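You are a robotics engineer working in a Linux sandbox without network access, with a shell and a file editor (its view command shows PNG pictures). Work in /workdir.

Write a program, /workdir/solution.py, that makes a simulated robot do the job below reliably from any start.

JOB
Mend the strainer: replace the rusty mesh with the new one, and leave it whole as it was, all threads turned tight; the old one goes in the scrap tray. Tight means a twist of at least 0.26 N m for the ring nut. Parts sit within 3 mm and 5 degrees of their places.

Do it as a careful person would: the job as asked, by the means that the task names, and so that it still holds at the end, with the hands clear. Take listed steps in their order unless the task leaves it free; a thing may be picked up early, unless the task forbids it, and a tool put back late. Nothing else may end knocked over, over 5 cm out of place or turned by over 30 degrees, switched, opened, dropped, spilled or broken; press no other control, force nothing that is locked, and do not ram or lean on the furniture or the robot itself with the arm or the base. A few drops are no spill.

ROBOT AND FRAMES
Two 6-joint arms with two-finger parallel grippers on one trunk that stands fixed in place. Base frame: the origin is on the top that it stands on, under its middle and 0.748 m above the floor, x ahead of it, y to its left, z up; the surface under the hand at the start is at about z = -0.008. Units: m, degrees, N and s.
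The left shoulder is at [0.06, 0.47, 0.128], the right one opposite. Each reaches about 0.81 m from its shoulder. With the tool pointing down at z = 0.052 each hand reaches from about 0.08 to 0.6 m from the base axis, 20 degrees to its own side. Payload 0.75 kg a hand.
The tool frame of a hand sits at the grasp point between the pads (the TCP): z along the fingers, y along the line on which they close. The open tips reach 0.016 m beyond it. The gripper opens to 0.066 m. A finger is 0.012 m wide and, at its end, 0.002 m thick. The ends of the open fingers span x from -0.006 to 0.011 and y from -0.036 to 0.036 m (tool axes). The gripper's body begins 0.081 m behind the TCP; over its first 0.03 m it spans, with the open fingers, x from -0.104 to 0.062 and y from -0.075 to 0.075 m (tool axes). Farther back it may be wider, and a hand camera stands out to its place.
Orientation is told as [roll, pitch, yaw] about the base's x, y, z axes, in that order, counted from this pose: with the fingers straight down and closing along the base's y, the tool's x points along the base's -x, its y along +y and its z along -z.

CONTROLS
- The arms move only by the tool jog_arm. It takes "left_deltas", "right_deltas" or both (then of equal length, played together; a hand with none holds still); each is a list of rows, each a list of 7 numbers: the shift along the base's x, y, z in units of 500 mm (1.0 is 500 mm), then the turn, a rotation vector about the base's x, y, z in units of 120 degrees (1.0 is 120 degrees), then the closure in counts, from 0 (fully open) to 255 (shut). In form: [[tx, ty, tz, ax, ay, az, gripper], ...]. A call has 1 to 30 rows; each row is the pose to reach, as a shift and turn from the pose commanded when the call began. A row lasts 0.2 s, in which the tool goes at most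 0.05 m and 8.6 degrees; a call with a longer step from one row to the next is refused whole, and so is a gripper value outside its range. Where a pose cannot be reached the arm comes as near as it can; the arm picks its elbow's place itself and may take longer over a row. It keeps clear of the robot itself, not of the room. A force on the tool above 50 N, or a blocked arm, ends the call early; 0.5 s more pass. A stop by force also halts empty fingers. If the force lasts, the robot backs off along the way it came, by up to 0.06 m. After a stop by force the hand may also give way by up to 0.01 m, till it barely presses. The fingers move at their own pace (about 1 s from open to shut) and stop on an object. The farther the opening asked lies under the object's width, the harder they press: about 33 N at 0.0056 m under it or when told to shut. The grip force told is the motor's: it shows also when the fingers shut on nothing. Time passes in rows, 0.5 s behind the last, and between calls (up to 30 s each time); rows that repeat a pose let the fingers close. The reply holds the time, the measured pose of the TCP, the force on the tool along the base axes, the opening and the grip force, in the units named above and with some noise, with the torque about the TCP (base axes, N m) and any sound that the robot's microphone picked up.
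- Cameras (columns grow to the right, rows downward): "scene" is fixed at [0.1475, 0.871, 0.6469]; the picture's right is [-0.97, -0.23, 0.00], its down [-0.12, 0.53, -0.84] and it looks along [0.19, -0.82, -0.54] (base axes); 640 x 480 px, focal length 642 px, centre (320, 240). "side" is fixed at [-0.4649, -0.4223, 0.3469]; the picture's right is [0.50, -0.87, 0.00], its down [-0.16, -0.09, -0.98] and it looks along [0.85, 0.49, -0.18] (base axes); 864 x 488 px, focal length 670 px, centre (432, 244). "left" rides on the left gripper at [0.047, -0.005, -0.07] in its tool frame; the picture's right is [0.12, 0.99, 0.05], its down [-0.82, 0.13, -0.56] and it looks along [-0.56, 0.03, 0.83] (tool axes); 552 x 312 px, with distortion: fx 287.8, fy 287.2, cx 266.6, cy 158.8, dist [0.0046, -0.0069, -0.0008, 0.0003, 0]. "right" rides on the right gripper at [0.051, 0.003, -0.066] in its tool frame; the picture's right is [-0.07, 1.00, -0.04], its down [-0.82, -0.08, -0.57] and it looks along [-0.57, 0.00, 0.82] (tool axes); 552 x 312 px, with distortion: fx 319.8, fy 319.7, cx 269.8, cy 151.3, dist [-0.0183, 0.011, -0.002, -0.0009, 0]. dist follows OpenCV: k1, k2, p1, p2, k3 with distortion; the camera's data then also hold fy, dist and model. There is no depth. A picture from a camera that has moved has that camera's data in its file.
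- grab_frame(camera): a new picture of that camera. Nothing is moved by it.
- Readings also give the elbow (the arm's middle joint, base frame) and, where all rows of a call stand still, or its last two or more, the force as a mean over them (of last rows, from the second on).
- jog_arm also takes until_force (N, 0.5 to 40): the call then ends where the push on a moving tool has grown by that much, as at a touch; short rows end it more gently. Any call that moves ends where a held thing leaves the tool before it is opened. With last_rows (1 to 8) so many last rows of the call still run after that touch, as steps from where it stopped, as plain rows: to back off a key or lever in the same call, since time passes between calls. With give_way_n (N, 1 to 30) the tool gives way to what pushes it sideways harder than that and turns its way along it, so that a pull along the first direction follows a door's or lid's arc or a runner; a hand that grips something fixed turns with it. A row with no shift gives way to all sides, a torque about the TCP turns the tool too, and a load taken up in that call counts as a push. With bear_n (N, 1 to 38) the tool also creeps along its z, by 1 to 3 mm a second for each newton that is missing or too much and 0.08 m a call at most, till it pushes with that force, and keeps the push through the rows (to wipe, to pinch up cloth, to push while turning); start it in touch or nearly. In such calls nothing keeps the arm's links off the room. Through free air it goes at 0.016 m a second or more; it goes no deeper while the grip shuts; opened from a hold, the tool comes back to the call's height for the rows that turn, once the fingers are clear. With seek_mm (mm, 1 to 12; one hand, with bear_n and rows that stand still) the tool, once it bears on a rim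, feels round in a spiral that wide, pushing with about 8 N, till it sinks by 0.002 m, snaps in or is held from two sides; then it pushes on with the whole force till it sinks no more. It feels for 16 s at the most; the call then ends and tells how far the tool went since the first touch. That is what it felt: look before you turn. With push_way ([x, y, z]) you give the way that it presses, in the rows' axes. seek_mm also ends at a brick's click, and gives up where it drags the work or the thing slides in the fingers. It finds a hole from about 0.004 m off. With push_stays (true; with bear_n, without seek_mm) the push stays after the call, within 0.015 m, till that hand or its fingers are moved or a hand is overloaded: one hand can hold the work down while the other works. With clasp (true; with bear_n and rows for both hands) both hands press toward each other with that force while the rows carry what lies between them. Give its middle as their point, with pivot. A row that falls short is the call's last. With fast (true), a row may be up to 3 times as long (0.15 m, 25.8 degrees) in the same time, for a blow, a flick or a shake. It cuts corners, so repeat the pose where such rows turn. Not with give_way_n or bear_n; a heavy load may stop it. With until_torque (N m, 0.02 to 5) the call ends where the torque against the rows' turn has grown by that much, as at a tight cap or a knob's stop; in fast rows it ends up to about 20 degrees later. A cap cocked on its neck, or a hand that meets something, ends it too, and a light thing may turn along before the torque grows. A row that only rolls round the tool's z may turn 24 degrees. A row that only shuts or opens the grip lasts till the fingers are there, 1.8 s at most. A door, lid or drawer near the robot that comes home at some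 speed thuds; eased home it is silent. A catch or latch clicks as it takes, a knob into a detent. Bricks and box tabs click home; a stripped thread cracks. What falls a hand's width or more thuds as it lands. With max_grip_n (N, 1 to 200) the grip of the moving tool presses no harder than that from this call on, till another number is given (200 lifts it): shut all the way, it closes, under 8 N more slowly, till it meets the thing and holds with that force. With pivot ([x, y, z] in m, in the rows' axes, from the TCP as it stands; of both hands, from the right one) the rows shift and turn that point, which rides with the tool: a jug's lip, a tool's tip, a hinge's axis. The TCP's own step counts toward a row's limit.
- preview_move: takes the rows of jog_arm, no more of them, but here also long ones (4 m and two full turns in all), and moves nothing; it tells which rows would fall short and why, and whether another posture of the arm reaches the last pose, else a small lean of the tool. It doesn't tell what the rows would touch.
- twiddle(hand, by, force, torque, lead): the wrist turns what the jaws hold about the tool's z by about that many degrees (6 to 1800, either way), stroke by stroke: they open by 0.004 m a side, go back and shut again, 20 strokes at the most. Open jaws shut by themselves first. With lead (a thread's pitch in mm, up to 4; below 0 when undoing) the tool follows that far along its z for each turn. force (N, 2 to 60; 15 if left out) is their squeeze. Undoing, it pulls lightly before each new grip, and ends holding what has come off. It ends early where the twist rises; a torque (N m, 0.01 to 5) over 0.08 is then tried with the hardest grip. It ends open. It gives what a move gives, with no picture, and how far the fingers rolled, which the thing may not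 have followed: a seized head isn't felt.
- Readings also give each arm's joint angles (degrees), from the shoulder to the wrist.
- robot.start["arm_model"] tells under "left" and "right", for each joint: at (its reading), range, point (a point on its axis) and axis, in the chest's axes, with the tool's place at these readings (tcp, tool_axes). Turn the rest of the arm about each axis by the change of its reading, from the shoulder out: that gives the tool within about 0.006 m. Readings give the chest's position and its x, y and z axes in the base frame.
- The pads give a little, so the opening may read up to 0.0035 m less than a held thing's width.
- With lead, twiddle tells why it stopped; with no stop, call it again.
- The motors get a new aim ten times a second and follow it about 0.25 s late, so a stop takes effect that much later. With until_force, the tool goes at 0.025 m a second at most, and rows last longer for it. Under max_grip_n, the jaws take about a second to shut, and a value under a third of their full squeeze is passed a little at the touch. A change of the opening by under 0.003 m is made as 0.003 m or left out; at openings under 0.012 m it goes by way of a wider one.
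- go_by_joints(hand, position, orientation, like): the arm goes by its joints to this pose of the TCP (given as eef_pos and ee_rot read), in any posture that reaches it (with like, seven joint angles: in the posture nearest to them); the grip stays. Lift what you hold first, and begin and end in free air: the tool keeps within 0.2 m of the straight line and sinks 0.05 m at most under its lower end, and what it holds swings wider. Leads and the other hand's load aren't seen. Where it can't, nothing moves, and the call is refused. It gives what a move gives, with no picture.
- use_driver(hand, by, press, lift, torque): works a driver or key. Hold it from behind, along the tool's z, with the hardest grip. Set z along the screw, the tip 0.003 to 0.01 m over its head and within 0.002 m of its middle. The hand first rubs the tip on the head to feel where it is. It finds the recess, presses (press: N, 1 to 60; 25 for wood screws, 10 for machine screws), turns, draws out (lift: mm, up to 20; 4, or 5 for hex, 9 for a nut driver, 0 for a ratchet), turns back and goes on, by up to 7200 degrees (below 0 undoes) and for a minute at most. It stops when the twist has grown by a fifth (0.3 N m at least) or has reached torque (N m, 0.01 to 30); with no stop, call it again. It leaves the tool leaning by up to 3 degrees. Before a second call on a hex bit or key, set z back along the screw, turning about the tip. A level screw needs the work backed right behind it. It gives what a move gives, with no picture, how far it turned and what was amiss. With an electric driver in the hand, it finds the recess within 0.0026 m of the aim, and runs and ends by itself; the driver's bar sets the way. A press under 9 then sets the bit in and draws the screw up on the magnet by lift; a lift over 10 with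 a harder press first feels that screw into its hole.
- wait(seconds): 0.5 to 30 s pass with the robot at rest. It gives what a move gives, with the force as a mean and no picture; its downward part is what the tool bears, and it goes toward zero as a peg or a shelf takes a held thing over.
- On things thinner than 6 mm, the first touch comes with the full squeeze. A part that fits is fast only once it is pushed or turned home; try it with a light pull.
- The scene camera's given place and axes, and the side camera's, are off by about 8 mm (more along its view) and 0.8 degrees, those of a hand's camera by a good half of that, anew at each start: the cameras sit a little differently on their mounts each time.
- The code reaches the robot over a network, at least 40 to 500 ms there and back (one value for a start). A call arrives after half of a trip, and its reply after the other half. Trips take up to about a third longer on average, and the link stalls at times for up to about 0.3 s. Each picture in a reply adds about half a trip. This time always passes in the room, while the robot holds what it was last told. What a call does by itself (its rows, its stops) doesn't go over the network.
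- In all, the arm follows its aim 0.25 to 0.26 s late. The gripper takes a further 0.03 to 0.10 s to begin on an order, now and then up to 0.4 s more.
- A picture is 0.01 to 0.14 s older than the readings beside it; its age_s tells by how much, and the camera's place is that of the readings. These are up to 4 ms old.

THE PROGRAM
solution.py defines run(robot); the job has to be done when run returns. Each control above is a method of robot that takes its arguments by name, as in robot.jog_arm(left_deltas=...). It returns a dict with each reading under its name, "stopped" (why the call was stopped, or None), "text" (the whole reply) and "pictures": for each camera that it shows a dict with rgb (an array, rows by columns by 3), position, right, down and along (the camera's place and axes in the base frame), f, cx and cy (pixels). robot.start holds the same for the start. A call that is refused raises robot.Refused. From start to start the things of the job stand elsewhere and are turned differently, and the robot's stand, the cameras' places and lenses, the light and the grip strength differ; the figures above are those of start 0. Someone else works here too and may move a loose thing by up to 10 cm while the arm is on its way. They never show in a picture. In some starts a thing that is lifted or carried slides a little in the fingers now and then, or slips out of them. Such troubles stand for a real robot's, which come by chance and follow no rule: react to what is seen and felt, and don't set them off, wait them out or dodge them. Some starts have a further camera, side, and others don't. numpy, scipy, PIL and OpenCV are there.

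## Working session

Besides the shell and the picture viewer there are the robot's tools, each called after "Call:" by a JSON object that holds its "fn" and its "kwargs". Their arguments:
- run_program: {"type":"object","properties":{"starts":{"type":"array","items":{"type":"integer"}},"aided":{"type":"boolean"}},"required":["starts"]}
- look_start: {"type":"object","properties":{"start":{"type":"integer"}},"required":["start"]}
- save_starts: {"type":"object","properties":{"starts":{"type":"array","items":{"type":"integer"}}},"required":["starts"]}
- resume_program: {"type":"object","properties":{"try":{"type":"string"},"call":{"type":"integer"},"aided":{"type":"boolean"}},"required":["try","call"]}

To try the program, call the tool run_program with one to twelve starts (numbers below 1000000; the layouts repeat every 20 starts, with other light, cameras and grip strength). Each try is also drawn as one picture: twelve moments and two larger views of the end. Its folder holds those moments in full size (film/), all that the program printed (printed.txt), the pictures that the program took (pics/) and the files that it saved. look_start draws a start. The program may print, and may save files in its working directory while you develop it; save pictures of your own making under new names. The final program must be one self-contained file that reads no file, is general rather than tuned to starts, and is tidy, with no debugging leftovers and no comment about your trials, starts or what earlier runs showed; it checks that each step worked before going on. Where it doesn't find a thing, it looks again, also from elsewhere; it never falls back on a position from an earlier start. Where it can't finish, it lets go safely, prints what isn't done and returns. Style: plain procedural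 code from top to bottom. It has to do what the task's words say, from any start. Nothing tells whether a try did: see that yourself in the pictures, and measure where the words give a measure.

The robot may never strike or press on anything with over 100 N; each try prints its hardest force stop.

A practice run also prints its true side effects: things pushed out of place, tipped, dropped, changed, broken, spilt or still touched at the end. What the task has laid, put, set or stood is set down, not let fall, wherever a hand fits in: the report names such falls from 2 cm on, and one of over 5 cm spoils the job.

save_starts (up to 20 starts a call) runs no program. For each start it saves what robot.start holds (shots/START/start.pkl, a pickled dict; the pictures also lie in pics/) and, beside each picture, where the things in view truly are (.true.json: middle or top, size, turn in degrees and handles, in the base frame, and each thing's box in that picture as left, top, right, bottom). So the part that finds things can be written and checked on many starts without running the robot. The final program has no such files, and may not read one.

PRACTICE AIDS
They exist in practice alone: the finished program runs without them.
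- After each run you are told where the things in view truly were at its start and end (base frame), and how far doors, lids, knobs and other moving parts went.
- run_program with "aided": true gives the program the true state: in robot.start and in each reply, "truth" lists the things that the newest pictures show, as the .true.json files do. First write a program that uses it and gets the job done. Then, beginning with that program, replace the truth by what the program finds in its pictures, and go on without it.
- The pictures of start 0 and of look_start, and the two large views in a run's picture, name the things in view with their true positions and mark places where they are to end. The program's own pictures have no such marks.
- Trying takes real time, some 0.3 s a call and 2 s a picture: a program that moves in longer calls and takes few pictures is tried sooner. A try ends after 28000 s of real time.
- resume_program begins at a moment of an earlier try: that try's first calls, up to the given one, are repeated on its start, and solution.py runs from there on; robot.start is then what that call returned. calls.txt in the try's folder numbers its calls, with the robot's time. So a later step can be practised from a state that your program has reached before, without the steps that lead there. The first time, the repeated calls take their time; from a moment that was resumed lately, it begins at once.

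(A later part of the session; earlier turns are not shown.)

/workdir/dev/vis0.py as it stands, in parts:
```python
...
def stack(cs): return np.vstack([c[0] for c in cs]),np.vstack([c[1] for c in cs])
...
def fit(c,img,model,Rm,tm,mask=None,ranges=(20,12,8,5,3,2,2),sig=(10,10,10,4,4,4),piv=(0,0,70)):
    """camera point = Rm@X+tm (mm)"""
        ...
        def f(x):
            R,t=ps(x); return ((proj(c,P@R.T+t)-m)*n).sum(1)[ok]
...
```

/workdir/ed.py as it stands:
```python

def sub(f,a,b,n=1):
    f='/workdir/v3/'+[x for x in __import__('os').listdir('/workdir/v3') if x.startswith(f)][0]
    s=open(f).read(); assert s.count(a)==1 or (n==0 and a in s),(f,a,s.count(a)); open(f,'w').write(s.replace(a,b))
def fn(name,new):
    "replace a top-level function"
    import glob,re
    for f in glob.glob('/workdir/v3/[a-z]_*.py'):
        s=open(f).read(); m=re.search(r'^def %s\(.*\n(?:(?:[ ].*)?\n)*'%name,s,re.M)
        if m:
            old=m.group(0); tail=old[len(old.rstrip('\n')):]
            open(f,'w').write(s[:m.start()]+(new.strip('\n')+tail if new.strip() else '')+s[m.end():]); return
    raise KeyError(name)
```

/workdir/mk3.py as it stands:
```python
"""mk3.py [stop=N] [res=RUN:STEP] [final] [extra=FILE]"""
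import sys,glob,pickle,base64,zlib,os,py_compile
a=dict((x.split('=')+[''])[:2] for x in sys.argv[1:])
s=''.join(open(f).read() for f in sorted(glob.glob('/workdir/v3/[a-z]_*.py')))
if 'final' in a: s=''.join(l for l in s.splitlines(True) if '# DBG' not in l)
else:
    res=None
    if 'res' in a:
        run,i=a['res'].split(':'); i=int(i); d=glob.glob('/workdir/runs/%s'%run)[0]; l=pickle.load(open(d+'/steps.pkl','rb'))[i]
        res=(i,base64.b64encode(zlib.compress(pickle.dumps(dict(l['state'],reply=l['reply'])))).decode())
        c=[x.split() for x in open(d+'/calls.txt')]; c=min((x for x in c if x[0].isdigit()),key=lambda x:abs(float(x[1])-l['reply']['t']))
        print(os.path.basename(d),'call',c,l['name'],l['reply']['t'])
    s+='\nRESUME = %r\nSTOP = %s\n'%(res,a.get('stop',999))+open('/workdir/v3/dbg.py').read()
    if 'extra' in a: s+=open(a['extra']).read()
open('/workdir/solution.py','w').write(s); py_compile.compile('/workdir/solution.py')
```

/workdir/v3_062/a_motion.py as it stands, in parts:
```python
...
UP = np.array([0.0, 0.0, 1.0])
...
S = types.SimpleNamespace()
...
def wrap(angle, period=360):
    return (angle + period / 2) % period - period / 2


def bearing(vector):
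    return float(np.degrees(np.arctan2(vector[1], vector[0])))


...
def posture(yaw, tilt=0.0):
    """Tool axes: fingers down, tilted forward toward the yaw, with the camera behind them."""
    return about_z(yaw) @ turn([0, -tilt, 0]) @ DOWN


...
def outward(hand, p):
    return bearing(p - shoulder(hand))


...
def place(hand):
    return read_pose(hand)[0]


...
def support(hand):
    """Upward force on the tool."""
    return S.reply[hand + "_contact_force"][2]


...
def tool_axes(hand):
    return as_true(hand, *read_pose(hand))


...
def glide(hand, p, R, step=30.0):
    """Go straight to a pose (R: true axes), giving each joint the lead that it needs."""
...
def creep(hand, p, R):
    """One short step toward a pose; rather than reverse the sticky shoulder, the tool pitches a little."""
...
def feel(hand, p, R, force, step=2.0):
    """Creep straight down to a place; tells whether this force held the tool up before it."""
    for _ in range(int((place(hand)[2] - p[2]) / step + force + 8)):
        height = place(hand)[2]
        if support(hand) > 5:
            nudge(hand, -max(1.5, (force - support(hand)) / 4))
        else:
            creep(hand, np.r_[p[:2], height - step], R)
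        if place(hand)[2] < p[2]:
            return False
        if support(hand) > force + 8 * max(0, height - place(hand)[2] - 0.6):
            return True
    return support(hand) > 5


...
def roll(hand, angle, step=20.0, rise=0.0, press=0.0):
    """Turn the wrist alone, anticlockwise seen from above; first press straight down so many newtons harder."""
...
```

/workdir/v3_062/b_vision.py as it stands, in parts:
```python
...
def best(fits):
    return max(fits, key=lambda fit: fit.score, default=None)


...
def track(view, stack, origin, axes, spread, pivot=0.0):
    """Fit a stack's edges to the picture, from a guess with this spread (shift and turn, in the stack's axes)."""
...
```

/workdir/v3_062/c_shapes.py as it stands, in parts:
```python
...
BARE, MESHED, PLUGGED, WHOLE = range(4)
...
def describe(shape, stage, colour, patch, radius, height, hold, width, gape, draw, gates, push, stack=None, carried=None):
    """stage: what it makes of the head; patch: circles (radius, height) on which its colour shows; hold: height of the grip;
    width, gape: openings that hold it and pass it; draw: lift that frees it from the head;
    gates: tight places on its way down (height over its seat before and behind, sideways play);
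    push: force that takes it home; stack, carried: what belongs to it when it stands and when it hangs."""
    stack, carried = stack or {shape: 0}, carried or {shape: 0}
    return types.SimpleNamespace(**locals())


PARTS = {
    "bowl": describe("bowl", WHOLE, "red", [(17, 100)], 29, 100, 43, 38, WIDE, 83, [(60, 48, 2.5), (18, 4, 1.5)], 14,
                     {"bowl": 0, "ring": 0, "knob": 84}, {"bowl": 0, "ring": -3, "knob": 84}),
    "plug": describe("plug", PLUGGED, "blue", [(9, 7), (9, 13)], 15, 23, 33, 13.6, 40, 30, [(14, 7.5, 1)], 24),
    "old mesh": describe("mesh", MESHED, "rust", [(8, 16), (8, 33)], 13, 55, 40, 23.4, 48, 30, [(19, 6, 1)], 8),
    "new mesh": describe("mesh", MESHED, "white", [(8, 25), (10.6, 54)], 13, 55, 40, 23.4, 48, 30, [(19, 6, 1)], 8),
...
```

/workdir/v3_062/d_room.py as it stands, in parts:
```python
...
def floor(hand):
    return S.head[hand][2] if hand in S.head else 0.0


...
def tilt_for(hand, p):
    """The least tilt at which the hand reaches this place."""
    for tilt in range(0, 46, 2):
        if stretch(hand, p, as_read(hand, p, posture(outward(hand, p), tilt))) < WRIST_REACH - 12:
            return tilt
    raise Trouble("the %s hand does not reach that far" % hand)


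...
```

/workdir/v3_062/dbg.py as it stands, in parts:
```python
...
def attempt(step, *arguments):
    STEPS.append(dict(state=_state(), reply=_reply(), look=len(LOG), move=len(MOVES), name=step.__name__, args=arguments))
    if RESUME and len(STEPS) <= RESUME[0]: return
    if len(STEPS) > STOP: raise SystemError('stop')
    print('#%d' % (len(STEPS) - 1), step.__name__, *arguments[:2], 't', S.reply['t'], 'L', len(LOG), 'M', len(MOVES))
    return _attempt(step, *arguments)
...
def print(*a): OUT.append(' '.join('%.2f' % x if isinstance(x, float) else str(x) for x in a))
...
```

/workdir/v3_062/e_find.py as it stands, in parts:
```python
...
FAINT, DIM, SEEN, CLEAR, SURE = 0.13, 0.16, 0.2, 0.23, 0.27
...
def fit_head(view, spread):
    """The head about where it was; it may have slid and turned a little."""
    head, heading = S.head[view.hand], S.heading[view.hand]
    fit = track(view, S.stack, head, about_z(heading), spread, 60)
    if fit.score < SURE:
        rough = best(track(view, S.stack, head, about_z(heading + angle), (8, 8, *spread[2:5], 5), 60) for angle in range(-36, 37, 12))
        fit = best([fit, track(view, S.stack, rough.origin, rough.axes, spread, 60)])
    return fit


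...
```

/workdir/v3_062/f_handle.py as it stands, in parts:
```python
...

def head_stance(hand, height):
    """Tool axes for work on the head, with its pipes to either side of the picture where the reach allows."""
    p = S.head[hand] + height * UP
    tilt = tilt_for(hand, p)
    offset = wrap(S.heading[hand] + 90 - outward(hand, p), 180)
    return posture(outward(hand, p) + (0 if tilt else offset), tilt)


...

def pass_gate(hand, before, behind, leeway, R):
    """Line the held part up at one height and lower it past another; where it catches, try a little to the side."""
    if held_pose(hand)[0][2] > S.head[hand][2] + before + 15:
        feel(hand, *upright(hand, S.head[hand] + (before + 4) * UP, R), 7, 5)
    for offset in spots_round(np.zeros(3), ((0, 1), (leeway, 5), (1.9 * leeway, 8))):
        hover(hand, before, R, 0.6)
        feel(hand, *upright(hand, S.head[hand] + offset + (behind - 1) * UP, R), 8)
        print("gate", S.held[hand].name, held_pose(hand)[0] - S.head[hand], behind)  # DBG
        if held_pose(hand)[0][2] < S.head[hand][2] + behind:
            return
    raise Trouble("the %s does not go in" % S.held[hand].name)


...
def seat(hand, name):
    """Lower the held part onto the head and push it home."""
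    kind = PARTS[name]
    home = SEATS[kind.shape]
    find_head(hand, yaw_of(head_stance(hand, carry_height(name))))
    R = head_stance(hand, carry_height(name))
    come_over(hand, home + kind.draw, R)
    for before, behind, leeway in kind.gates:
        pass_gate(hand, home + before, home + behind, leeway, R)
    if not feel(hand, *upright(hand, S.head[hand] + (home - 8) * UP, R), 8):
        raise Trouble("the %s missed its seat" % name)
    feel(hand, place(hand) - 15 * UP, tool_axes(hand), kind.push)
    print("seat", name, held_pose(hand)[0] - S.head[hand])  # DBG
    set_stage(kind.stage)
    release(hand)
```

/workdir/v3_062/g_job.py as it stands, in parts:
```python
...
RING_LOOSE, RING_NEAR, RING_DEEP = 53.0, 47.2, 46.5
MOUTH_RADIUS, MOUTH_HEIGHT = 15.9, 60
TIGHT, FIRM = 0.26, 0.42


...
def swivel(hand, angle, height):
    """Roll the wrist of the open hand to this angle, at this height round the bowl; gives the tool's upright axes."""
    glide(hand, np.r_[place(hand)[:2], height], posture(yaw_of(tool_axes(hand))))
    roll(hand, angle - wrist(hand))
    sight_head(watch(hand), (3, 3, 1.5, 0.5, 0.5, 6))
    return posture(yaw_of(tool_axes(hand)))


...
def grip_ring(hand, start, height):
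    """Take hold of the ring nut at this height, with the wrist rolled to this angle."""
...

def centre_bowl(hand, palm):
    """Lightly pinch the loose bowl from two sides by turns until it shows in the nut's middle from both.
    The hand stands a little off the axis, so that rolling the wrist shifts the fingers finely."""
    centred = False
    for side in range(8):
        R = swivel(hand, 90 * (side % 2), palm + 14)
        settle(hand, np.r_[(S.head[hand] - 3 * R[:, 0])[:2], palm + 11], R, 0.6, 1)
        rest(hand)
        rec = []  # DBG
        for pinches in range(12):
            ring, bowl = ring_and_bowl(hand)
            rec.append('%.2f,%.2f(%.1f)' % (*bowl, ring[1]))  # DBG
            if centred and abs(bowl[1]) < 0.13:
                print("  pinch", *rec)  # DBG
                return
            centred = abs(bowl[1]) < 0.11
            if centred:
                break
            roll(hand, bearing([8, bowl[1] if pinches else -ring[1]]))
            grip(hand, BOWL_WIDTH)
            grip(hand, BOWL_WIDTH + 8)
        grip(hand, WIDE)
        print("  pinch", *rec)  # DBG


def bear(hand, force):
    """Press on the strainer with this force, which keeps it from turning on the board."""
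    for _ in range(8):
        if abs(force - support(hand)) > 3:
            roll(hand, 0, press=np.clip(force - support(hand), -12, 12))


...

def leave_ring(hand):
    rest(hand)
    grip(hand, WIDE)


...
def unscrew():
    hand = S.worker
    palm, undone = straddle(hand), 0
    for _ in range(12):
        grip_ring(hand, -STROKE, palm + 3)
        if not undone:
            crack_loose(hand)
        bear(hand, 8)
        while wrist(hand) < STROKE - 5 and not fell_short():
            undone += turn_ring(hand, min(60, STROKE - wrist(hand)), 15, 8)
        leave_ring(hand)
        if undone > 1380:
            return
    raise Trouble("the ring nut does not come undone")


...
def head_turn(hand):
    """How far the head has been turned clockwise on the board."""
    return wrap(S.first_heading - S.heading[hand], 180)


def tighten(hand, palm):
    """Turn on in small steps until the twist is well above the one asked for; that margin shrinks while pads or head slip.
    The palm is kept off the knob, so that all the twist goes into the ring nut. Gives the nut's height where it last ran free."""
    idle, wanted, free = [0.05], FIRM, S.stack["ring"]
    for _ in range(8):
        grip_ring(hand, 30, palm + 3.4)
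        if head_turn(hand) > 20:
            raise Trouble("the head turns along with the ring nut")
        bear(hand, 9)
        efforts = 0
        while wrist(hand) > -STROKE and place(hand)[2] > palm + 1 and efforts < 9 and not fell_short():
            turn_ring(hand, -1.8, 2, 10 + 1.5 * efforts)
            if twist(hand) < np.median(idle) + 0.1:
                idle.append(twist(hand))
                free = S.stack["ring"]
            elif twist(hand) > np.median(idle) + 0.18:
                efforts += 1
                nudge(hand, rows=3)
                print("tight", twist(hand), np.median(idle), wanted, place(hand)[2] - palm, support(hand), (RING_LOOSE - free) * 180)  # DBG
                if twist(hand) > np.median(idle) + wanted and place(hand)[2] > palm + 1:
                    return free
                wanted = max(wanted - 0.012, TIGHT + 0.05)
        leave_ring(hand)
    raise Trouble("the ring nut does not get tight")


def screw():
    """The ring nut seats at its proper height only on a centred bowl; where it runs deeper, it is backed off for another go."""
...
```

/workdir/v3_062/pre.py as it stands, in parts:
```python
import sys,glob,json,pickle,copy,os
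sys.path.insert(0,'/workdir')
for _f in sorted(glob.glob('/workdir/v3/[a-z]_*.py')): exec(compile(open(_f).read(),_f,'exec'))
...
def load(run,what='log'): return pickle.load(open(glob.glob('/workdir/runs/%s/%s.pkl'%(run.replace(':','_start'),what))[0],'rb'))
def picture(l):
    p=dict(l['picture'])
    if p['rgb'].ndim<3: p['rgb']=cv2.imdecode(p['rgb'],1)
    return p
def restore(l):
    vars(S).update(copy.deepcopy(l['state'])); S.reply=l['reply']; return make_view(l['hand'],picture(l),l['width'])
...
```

View /tmp/m.png

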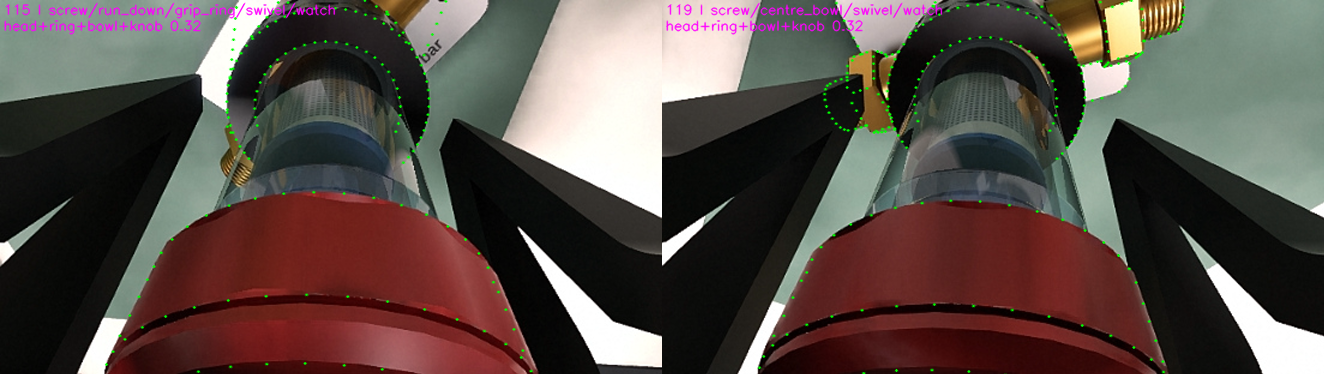

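```bash
cd /workdir; cat > /tmp/e.py <<'E'
import sys; sys.path.insert(0,'/workdir')
from ed import *
sub('e_','''"""The head about where it was; it may have slid and turned a little."""''','''"""The head about where it was; it may have slid and turned a little. A whole strainer scores well at any heading."""''')
sub('e_','if fit.score < SURE:\n        rough','if fit.score < SURE or S.stage == WHOLE:\n        rough')
sub('a_','creep(hand, np.r_[p[:2], height - step], R)','creep(hand, np.r_[p[:2], max(height - step, p[2] - 2)], R)')
sub('c_','[(60, 48, 2.5), (18, 4, 1.5)]','[(60, 48, 2.5, 2), (18, 4, 1.5, 15)]')
s=open('/workdir/v3/c_shapes.py').read()
s=s.replace('[(14, 7.5, 1)]','[(14, 7.5, 1, 2)]').replace('[(19, 6, 1)]','[(19, 6, 1, 2)]').replace('before and behind, sideways play);','before and behind, sideways play, step);')
s=s.replace('PARTS = {\n','# The bowl takes its last gate in one step, since its nut rattles when it hangs right at the start of the thread.\nPARTS = {\n')
open('/workdir/v3/c_shapes.py','w').write(s)
sub('f_','def pass_gate(hand, before, behind, leeway, R):','def pass_gate(hand, before, behind, leeway, step, R):')
sub('f_','(behind - 1) * UP, R), 8)','(behind - 1) * UP, R), 8, step)')
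sub('f_','''    for before, behind, leeway in kind.gates:
        pass_gate(hand, home + before, home + behind, leeway, R)''','''    for before, behind, leeway, step in kind.gates:
        pass_gate(hand, home + before, home + behind, leeway, step, R)''')
sub('g_','TIGHT, FIRM = 0.26, 0.42\n','TIGHT, FIRM, PUSH = 0.26, 0.42, 11\n')
s=open('/workdir/v3/g_job.py').read()
s=s.replace('bear(hand, 8)','bear(hand, PUSH)').replace(', 15, 8)',', 15, PUSH)')
open('/workdir/v3/g_job.py','w').write(s)
sub('g_','''def tighten(hand, palm):''','''def turn_back(hand, palm):
    """Where the head has turned along on the board, lift the strainer a little by its nut and set it down as it stood."""
    for _ in range(3):
        swivel(hand, 0, palm + 14)
        print("head turn", head_turn(hand))  # DBG
        if abs(head_turn(hand)) < 12:
            return
        grip_ring(hand, 0, palm + 3.4)
        p = place(hand)
        glide(hand, p + 8 * UP, tool_axes(hand), 3)
        print("lifted", place(hand) - p, support(hand))  # DBG
        roll(hand, head_turn(hand), 3)
        feel(hand, p - 5 * UP, tool_axes(hand), 5)
        leave_ring(hand)


def tighten(hand, palm):''')
sub('g_','''        centre_bowl(hand, palm)
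        if tighten(hand, palm) > RING_DEEP + 0.15 or not goes_left or head_turn(hand) > 10:
            break''','''        turn_back(hand, palm)
        centre_bowl(hand, palm)
        if tighten(hand, palm) > RING_DEEP + 0.15 or not goes_left:
            break''')
sub('g_','''        leave_ring(hand)
    leave_ring(hand)
''','''        leave_ring(hand)
    leave_ring(hand)
    turn_back(hand, palm)
''')
E
python3 /tmp/e.py; cat > /tmp/a.py <<'E'
exec(open('/workdir/v3/pre.py').read())
E=[]
for d in sorted(glob.glob('runs/05[03]_*/log.pkl')+glob.glob('runs/062_*/log.pkl')):
    L=pickle.load(open(d,'rb')); y0=[t['yaw'] for l in L[:4] for t in l['truth'] if 'head' in t['name']][0]
    for i,l in enumerate(L):
        y=[t['yaw'] for t in l['truth'] if 'head' in t['name']]
        if 'swivel' in l['tag'] and y:
            v=restore(l); f=fit_head(v,(3,3,1.5,.5,.5,6)); e=wrap(bearing(f.axes[:,0])-S.first_heading-y[0]+y0,180); E.append(e)
            if abs(e)>5: print(d,i,e,f.score)
print(len(E),np.percentile(E,[0,1,5,50,95,99,100]))
E
python3 /tmp/a.py; python3 mk3.py res=062_start6007:9; grep -n "" runs/062_start6007/calls.txt | wc -l
```

```text
runs/050_start320/log.pkl 110 35.20255705623774 0.3324916061845798
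runs/053_start324/log.pkl 112 19.97274613756001 0.29834625
runs/053_start333/log.pkl 111 25.808953482502844 0.3099764289585411
445 [-3.4 -2.2 -1.4  0.1  2.1  2.7 35.2]
062_start6007 call ['554', '790.7', 's', 'jog_arm'] screw 790.7
1587
```

```bash
cd /workdir; cat > /tmp/e.py <<'E'
import sys; sys.path.insert(0,'/workdir')
from ed import *
sub('e_','''        fit = best([fit, track(view, S.stack, rough.origin, rough.axes, spread, 60)])
    return fit''','''        turned = track(view, S.stack, rough.origin, rough.axes, spread, 60)
        if turned.score > fit.score + 0.015:
            return turned
    return fit''')
sub('g_','''        swivel(hand, 0, palm + 14)
        print("head turn"''','''        swivel(hand, broadside(hand), palm + 14)
        print("head turn"''')
sub('g_','grip_ring(hand, 0, palm + 3.4)','grip_ring(hand, broadside(hand), palm + 3.4)')
sub('f_','''def head_stance(hand, height):
    """Tool axes for work on the head, with its pipes to either side of the picture where the reach allows."""
    p = S.head[hand] + height * UP
    tilt = tilt_for(hand, p)
    offset = wrap(S.heading[hand] + 90 - outward(hand, p), 180)
    return posture(outward(hand, p) + (0 if tilt else offset), tilt)''','''def broadside(hand):
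    """The roll of the wrist at which the head's pipes lie to either side of the picture."""
    return wrap(S.heading[hand] + 90 - outward(hand, S.head[hand]), 180)


def head_stance(hand, height):
    """Tool axes for work on the head: broadside on, where the reach allows."""
    p = S.head[hand] + height * UP
    tilt = tilt_for(hand, p)
    return posture(outward(hand, p) + (0 if tilt else broadside(hand)), tilt)''')
E
python3 /tmp/e.py; python3 /tmp/a.py; python3 mk3.py res=062_start6007:10; cat > xp/rescrew.py <<'E'
_ch=clear_hands
def clear_hands():
    S.stack['ring']=RING_NEAR
    screw(); _ch()
E
python3 mk3.py res=062_start6007:10 extra=xp/rescrew.py
```

```text
runs/053_start324/log.pkl 112 19.97274613756001 0.29834625
runs/062_start6003/log.pkl 105 10.337101397289999 0.3238265925440295
445 [-3.8 -2.2 -1.4  0.1  2.1  2.5 20. ]
062_start6007 call ['1583', '2035.5', 's', 'jog_arm'] clear_hands 2035.5
062_start6007 call ['1583', '2035.5', 's', 'jog_arm'] clear_hands 2035.5
```

```bash
cd /workdir; cat > xp/rescrew.py <<'E'
_screw=screw
def screw():
    S.first_heading+=25
    _screw()
    S.first_heading-=25
    turn_back(S.worker,floor(S.worker)+76)
E
python3 mk3.py res=062_start6007:9 extra=xp/rescrew.py
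```

```text
062_start6007 call ['554', '790.7', 's', 'jog_arm'] screw 790.7
```

Call:
{"fn": "resume_program", "kwargs": {"try": "062_start6007", "call": 554, "aided": true}}

```text
start 6007: the program ran to its end; ended at 791 s after 0 calls; force stops 0; side effects: none; picture: runs/068_start6007/film.png
truly, at the start (base frame, m): new mesh middle [0.131, -0.065, 0.033], turned -40.0 degrees; swirl plug middle [0.205, 0.088, 0.11], turned -102.0 degrees; strainer bowl middle [0.205, 0.088, 0.103], turned -102.0 degrees; ring nut middle [0.205, 0.088, 0.062], turned -102.0 degrees; drain knob middle [0.205, 0.088, 0.147], turned -102.0 degrees; rusty mesh middle [0.205, 0.088, 0.079], turned -102.0 degrees; scrap top [0.311, -0.107, 0.01], turned 92.0 degrees; scrap tray middle [0.311, -0.107, 0.017], turned 92.0 degrees; strainer head middle [0.205, 0.088, 0.036], turned -102.0 degrees; strainer board middle [0.259, 0.076, 0.002], turned -91.0 degrees; teal t-shirt middle [0.544, -0.102, 0.03], its own corners (two of the hem, then the upper outer ends) [[0.623, -0.098, -0.001], [0.551, -0.105, -0.001], [0.496, -0.003, -0.001], [0.598, -0.179, -0.001]], the middle of its top edge [0.46, -0.078, 0.003], 20% lying open; strainer leaflet middle [0.534, 0.332, 0.13], turned -91.0 degrees
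truly, at the end (base frame, m): new mesh middle [0.202, 0.09, 0.079], turned -72.0 degrees; swirl plug middle [0.202, 0.09, 0.11], turned -102.0 degrees; strainer bowl middle [0.202, 0.091, 0.103], turned -107.0 degrees; ring nut middle [0.202, 0.091, 0.068], turned -46.0 degrees; drain knob middle [0.202, 0.091, 0.147], turned -107.0 degrees; rusty mesh middle [0.309, -0.104, 0.037], turned 148.0 degrees; scrap top [0.311, -0.107, 0.01], turned 92.0 degrees; strainer head middle [0.202, 0.091, 0.036], turned -103.0 degrees; strainer board middle [0.259, 0.075, 0.002], turned -91.0 degrees; scrap tray middle [0.311, -0.107, 0.017], turned 92.0 degrees; folded teal t-shirt middle [0.504, -0.385, 0.033], turned 90.0 degrees; folded teal t-shirt middle [0.503, -0.38, 0.012], turned 89.0 degrees; linen tray middle [0.504, -0.382, 0.004], turned 89.0 degrees; strainer leaflet middle [0.534, 0.332, 0.13], turned -91.0 degrees; teal t-shirt middle [0.544, -0.102, 0.03], its own corners (two of the hem, then the upper outer ends) [[0.623, -0.098, -0.001], [0.551, -0.105, -0.001], [0.496, -0.003, -0.001], [0.598, -0.179, -0.001]], the middle of its top edge [0.46, -0.078, 0.003], 20% lying open
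Not done: find the parts.
Not done: open the strainer.
Not done: draw the plug.
Not done: take the old mesh out.
Not done: put the old mesh in the tray.
Not done: fit the new mesh.
Not done: fit the plug.
Not done: press the plug home.
Not done: fit the bowl.
Not done: tighten the ring nut.
Not done: take the hands clear. steps 2 t 790.7 L 0 M 0
```

```bash
cd /workdir; cut -c1-160 runs/068_start6007/out.txt; python3 hs.py 068; cat > /tmp/b.py <<'E'
exec(open('/workdir/v3/pre.py').read())
for i,l in enumerate(load('068:6007')):
    T={t['name'][-4:]:t for t in l['truth']}
    if 'swivel' in l['tag']: print(i,l['tag'].split('/')[-3],T['head']['centre'],T['head']['yaw'],'nut rel',wrap(T[' nut']['yaw']-T['head']['yaw']),'knob rel',wrap(T['knob']['yaw']-T['bowl']['yaw']))
E
python3 /tmp/b.py
```

```text
Not done: find the parts.
Not done: open the strainer.
Not done: draw the plug.
Not done: take the old mesh out.
Not done: put the old mesh in the tray.
Not done: fit the new mesh.
Not done: fit the plug.
Not done: press the plug home.
Not done: fit the bowl.
Not done: tighten the ring nut.
Not done: take the hands clear.
```

```bash
cd /workdir; sed -i 's/if RESUME and len(STEPS) <= RESUME\[0\]: return$/if RESUME and len(STEPS) <= RESUME[0]: return True/' v3/dbg.py; python3 mk3.py res=062_start6007:9 extra=xp/rescrew.py
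```

```text
062_start6007 call ['554', '790.7', 's', 'jog_arm'] screw 790.7
```

Call:
{"fn": "resume_program", "kwargs": {"try": "062_start6007", "call": 554, "aided": true}}

```text
start 6007: the program ran to its end; ended at 1114 s after 240 calls; force stops 0; side effects: none; picture: runs/069_start6007/film.png
truly, at the start (base frame, m): new mesh middle [0.131, -0.065, 0.033], turned -40.0 degrees; swirl plug middle [0.205, 0.088, 0.11], turned -102.0 degrees; strainer bowl middle [0.205, 0.088, 0.103], turned -102.0 degrees; ring nut middle [0.205, 0.088, 0.062], turned -102.0 degrees; drain knob middle [0.205, 0.088, 0.147], turned -102.0 degrees; rusty mesh middle [0.205, 0.088, 0.079], turned -102.0 degrees; scrap top [0.311, -0.107, 0.01], turned 92.0 degrees; scrap tray middle [0.311, -0.107, 0.017], turned 92.0 degrees; strainer head middle [0.205, 0.088, 0.036], turned -102.0 degrees; strainer board middle [0.259, 0.076, 0.002], turned -91.0 degrees; teal t-shirt middle [0.544, -0.102, 0.03], its own corners (two of the hem, then the upper outer ends) [[0.623, -0.098, -0.001], [0.551, -0.105, -0.001], [0.496, -0.003, -0.001], [0.598, -0.179, -0.001]], the middle of its top edge [0.46, -0.078, 0.003], 20% lying open; strainer leaflet middle [0.534, 0.332, 0.13], turned -91.0 degrees
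truly, at the end (base frame, m): new mesh middle [0.195, 0.096, 0.079], turned -70.0 degrees; swirl plug middle [0.195, 0.095, 0.11], turned -100.0 degrees; strainer bowl middle [0.195, 0.096, 0.103], turned -105.0 degrees; ring nut middle [0.195, 0.096, 0.062], turned -39.0 degrees; drain knob middle [0.195, 0.096, 0.147], turned -105.0 degrees; rusty mesh middle [0.309, -0.104, 0.037], turned 148.0 degrees; scrap top [0.311, -0.107, 0.01], turned 92.0 degrees; strainer head middle [0.195, 0.096, 0.036], turned -101.0 degrees; scrap tray middle [0.311, -0.107, 0.017], turned 92.0 degrees; strainer board middle [0.259, 0.076, 0.002], turned -91.0 degrees; strainer leaflet middle [0.534, 0.332, 0.13], turned -91.0 degrees; folded teal t-shirt middle [0.504, -0.385, 0.033], turned 90.0 degrees; folded teal t-shirt middle [0.503, -0.38, 0.012], turned 89.0 degrees; linen tray middle [0.504, -0.382, 0.004], turned 89.0 degrees
 steps 11 t 1114.2 L 34 M 206
```

```bash
cd /workdir; cut -c1-160 runs/069_start6007/out.txt; python3 hs.py 069; sed -i 's/068/069/' /tmp/b.py; python3 /tmp/b.py
```

```text
#9 screw t 790.70 L 0 M 0
palm [ 0.1 -0.1 76.6]
grip [-1.   0.3 -0.3] -26.17
grip [ 0.4 -0.5 -0.3] -30.31
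grip [ 0.  -0.8 -0.5] -32.71
grip [ 0.1  0.2 -0.5] -34.30
head turn 38.85
grip [-0.2 -0.7 -0.2] -38.95
lifted [-1.   3.2  1.7] -12.90
head turn 0.44
  pinch 0.06,0.22(0.2) 0.06,0.22(0.1) 0.03,0.23(0.2) 0.05,0.22(0.3) 0.05,0.13(0.4) 0.03,0.00(0.4)
  pinch 0.05,-0.04(-0.3)
grip [ 0.   0.7 -0. ] 0.08
tight 0.34 0.07 0.42 3.20 8.50 1083.69
tight 0.38 0.07 0.41 3.30 12.20 1083.69
tight 0.45 0.07 0.40 3.20 14.50 1083.69
tight 0.48 0.07 0.38 3.20 13.50 1083.69
head turn 5.42
head turn -19.49
grip [-0.1  0.1 -0.4] 19.51
lifted [-0.6  2.6  0.4] -10.40
head turn -0.04
#10 clear_hands t 1107.60 L 34 M 204
down 4 turn pct [-4. -4. -4. -3. -2. -2. -2.] minF [5.6 5.6 5.8 6.2 6.6] sink [-0.9 -0.9 -0.6 -0.4 -0.4]
   069_start6007 -4 min 6 mean 11 tw 0.05 moved 4.5 [ 6. 12. 11.  6. 16. 14. 12.]
   069_start6007 -4 min 7 mean 10 tw 0.06 moved 4.2 [13.  7.  7. 13.]
   069_start6007 -2 min 7 mean 10 tw 0.06 moved 1.4 [12.  7.  8. 17. 10.  9. 10.]
   069_start6007 -2 min 6 mean 10 tw 0.07 moved 2.2 [12.  8. 14.  7. 13.  6.  8.]
tight 1 turn pct [-5. -5. -5. -5. -5. -5. -5.] minF [6.7 6.7 6.7 6.7 6.7] sink [0.1 0.1 0.1 0.1 0.1]
   069_start6007 -5 min 7 mean 10 tw 0.07 moved 3.6 [ 7. 13.  9.  9. 11. 10. 11. 11.]
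6 grip_ring [0.202, 0.091, 0.036] -103.0 nut rel 57.0 knob rel 0.0
8 grip_ring [0.198, 0.093, 0.036] -107.0 nut rel 120.0 knob rel 0.0
10 grip_ring [0.197, 0.094, 0.036] -109.0 nut rel -178.0 knob rel 0.0
12 grip_ring [0.195, 0.095, 0.036] -111.0 nut rel -116.0 knob rel 0.0
14 turn_back [0.192, 0.098, 0.036] -115.0 nut rel 101.0 knob rel 0.0
15 grip_ring [0.192, 0.098, 0.036] -115.0 nut rel 101.0 knob rel 0.0
17 turn_back [0.192, 0.095, 0.036] -77.0 nut rel 102.0 knob rel 0.0
18 centre_bowl [0.192, 0.095, 0.036] -77.0 nut rel 102.0 knob rel 0.0
25 centre_bowl [0.192, 0.095, 0.036] -77.0 nut rel 102.0 knob rel 0.0
27 grip_ring [0.192, 0.095, 0.036] -77.0 nut rel 102.0 knob rel 0.0
29 turn_back [0.195, 0.097, 0.036] -82.0 nut rel 62.0 knob rel 0.0
30 turn_back [0.195, 0.097, 0.036] -82.0 nut rel 62.0 knob rel 0.0
31 grip_ring [0.195, 0.097, 0.036] -82.0 nut rel 62.0 knob rel 0.0
33 turn_back [0.195, 0.096, 0.036] -101.0 nut rel 62.0 knob rel 0.0
```

```bash
cd /workdir; cat > /tmp/e.py <<'E'
import sys; sys.path.insert(0,'/workdir')
from ed import *
sub('g_','0.26, 0.42, 11','0.26, 0.42, 8')
sub('g_','"""Where the head has turned along on the board, lift the strainer a little by its nut and set it down as it stood."""','"""Where the head has turned along on the board, take its weight by the ring nut and turn it back to how it stood."""')
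E
python3 /tmp/e.py; python3 mk3.py final; python3 lint.py; python3 mk3.py
```

```text
unused top ['run']
unused describe {'hold', 'gates', 'colour', 'radius', 'patch', 'stage', 'push', 'draw', 'width', 'height', 'gape'}
attrs never read []
```

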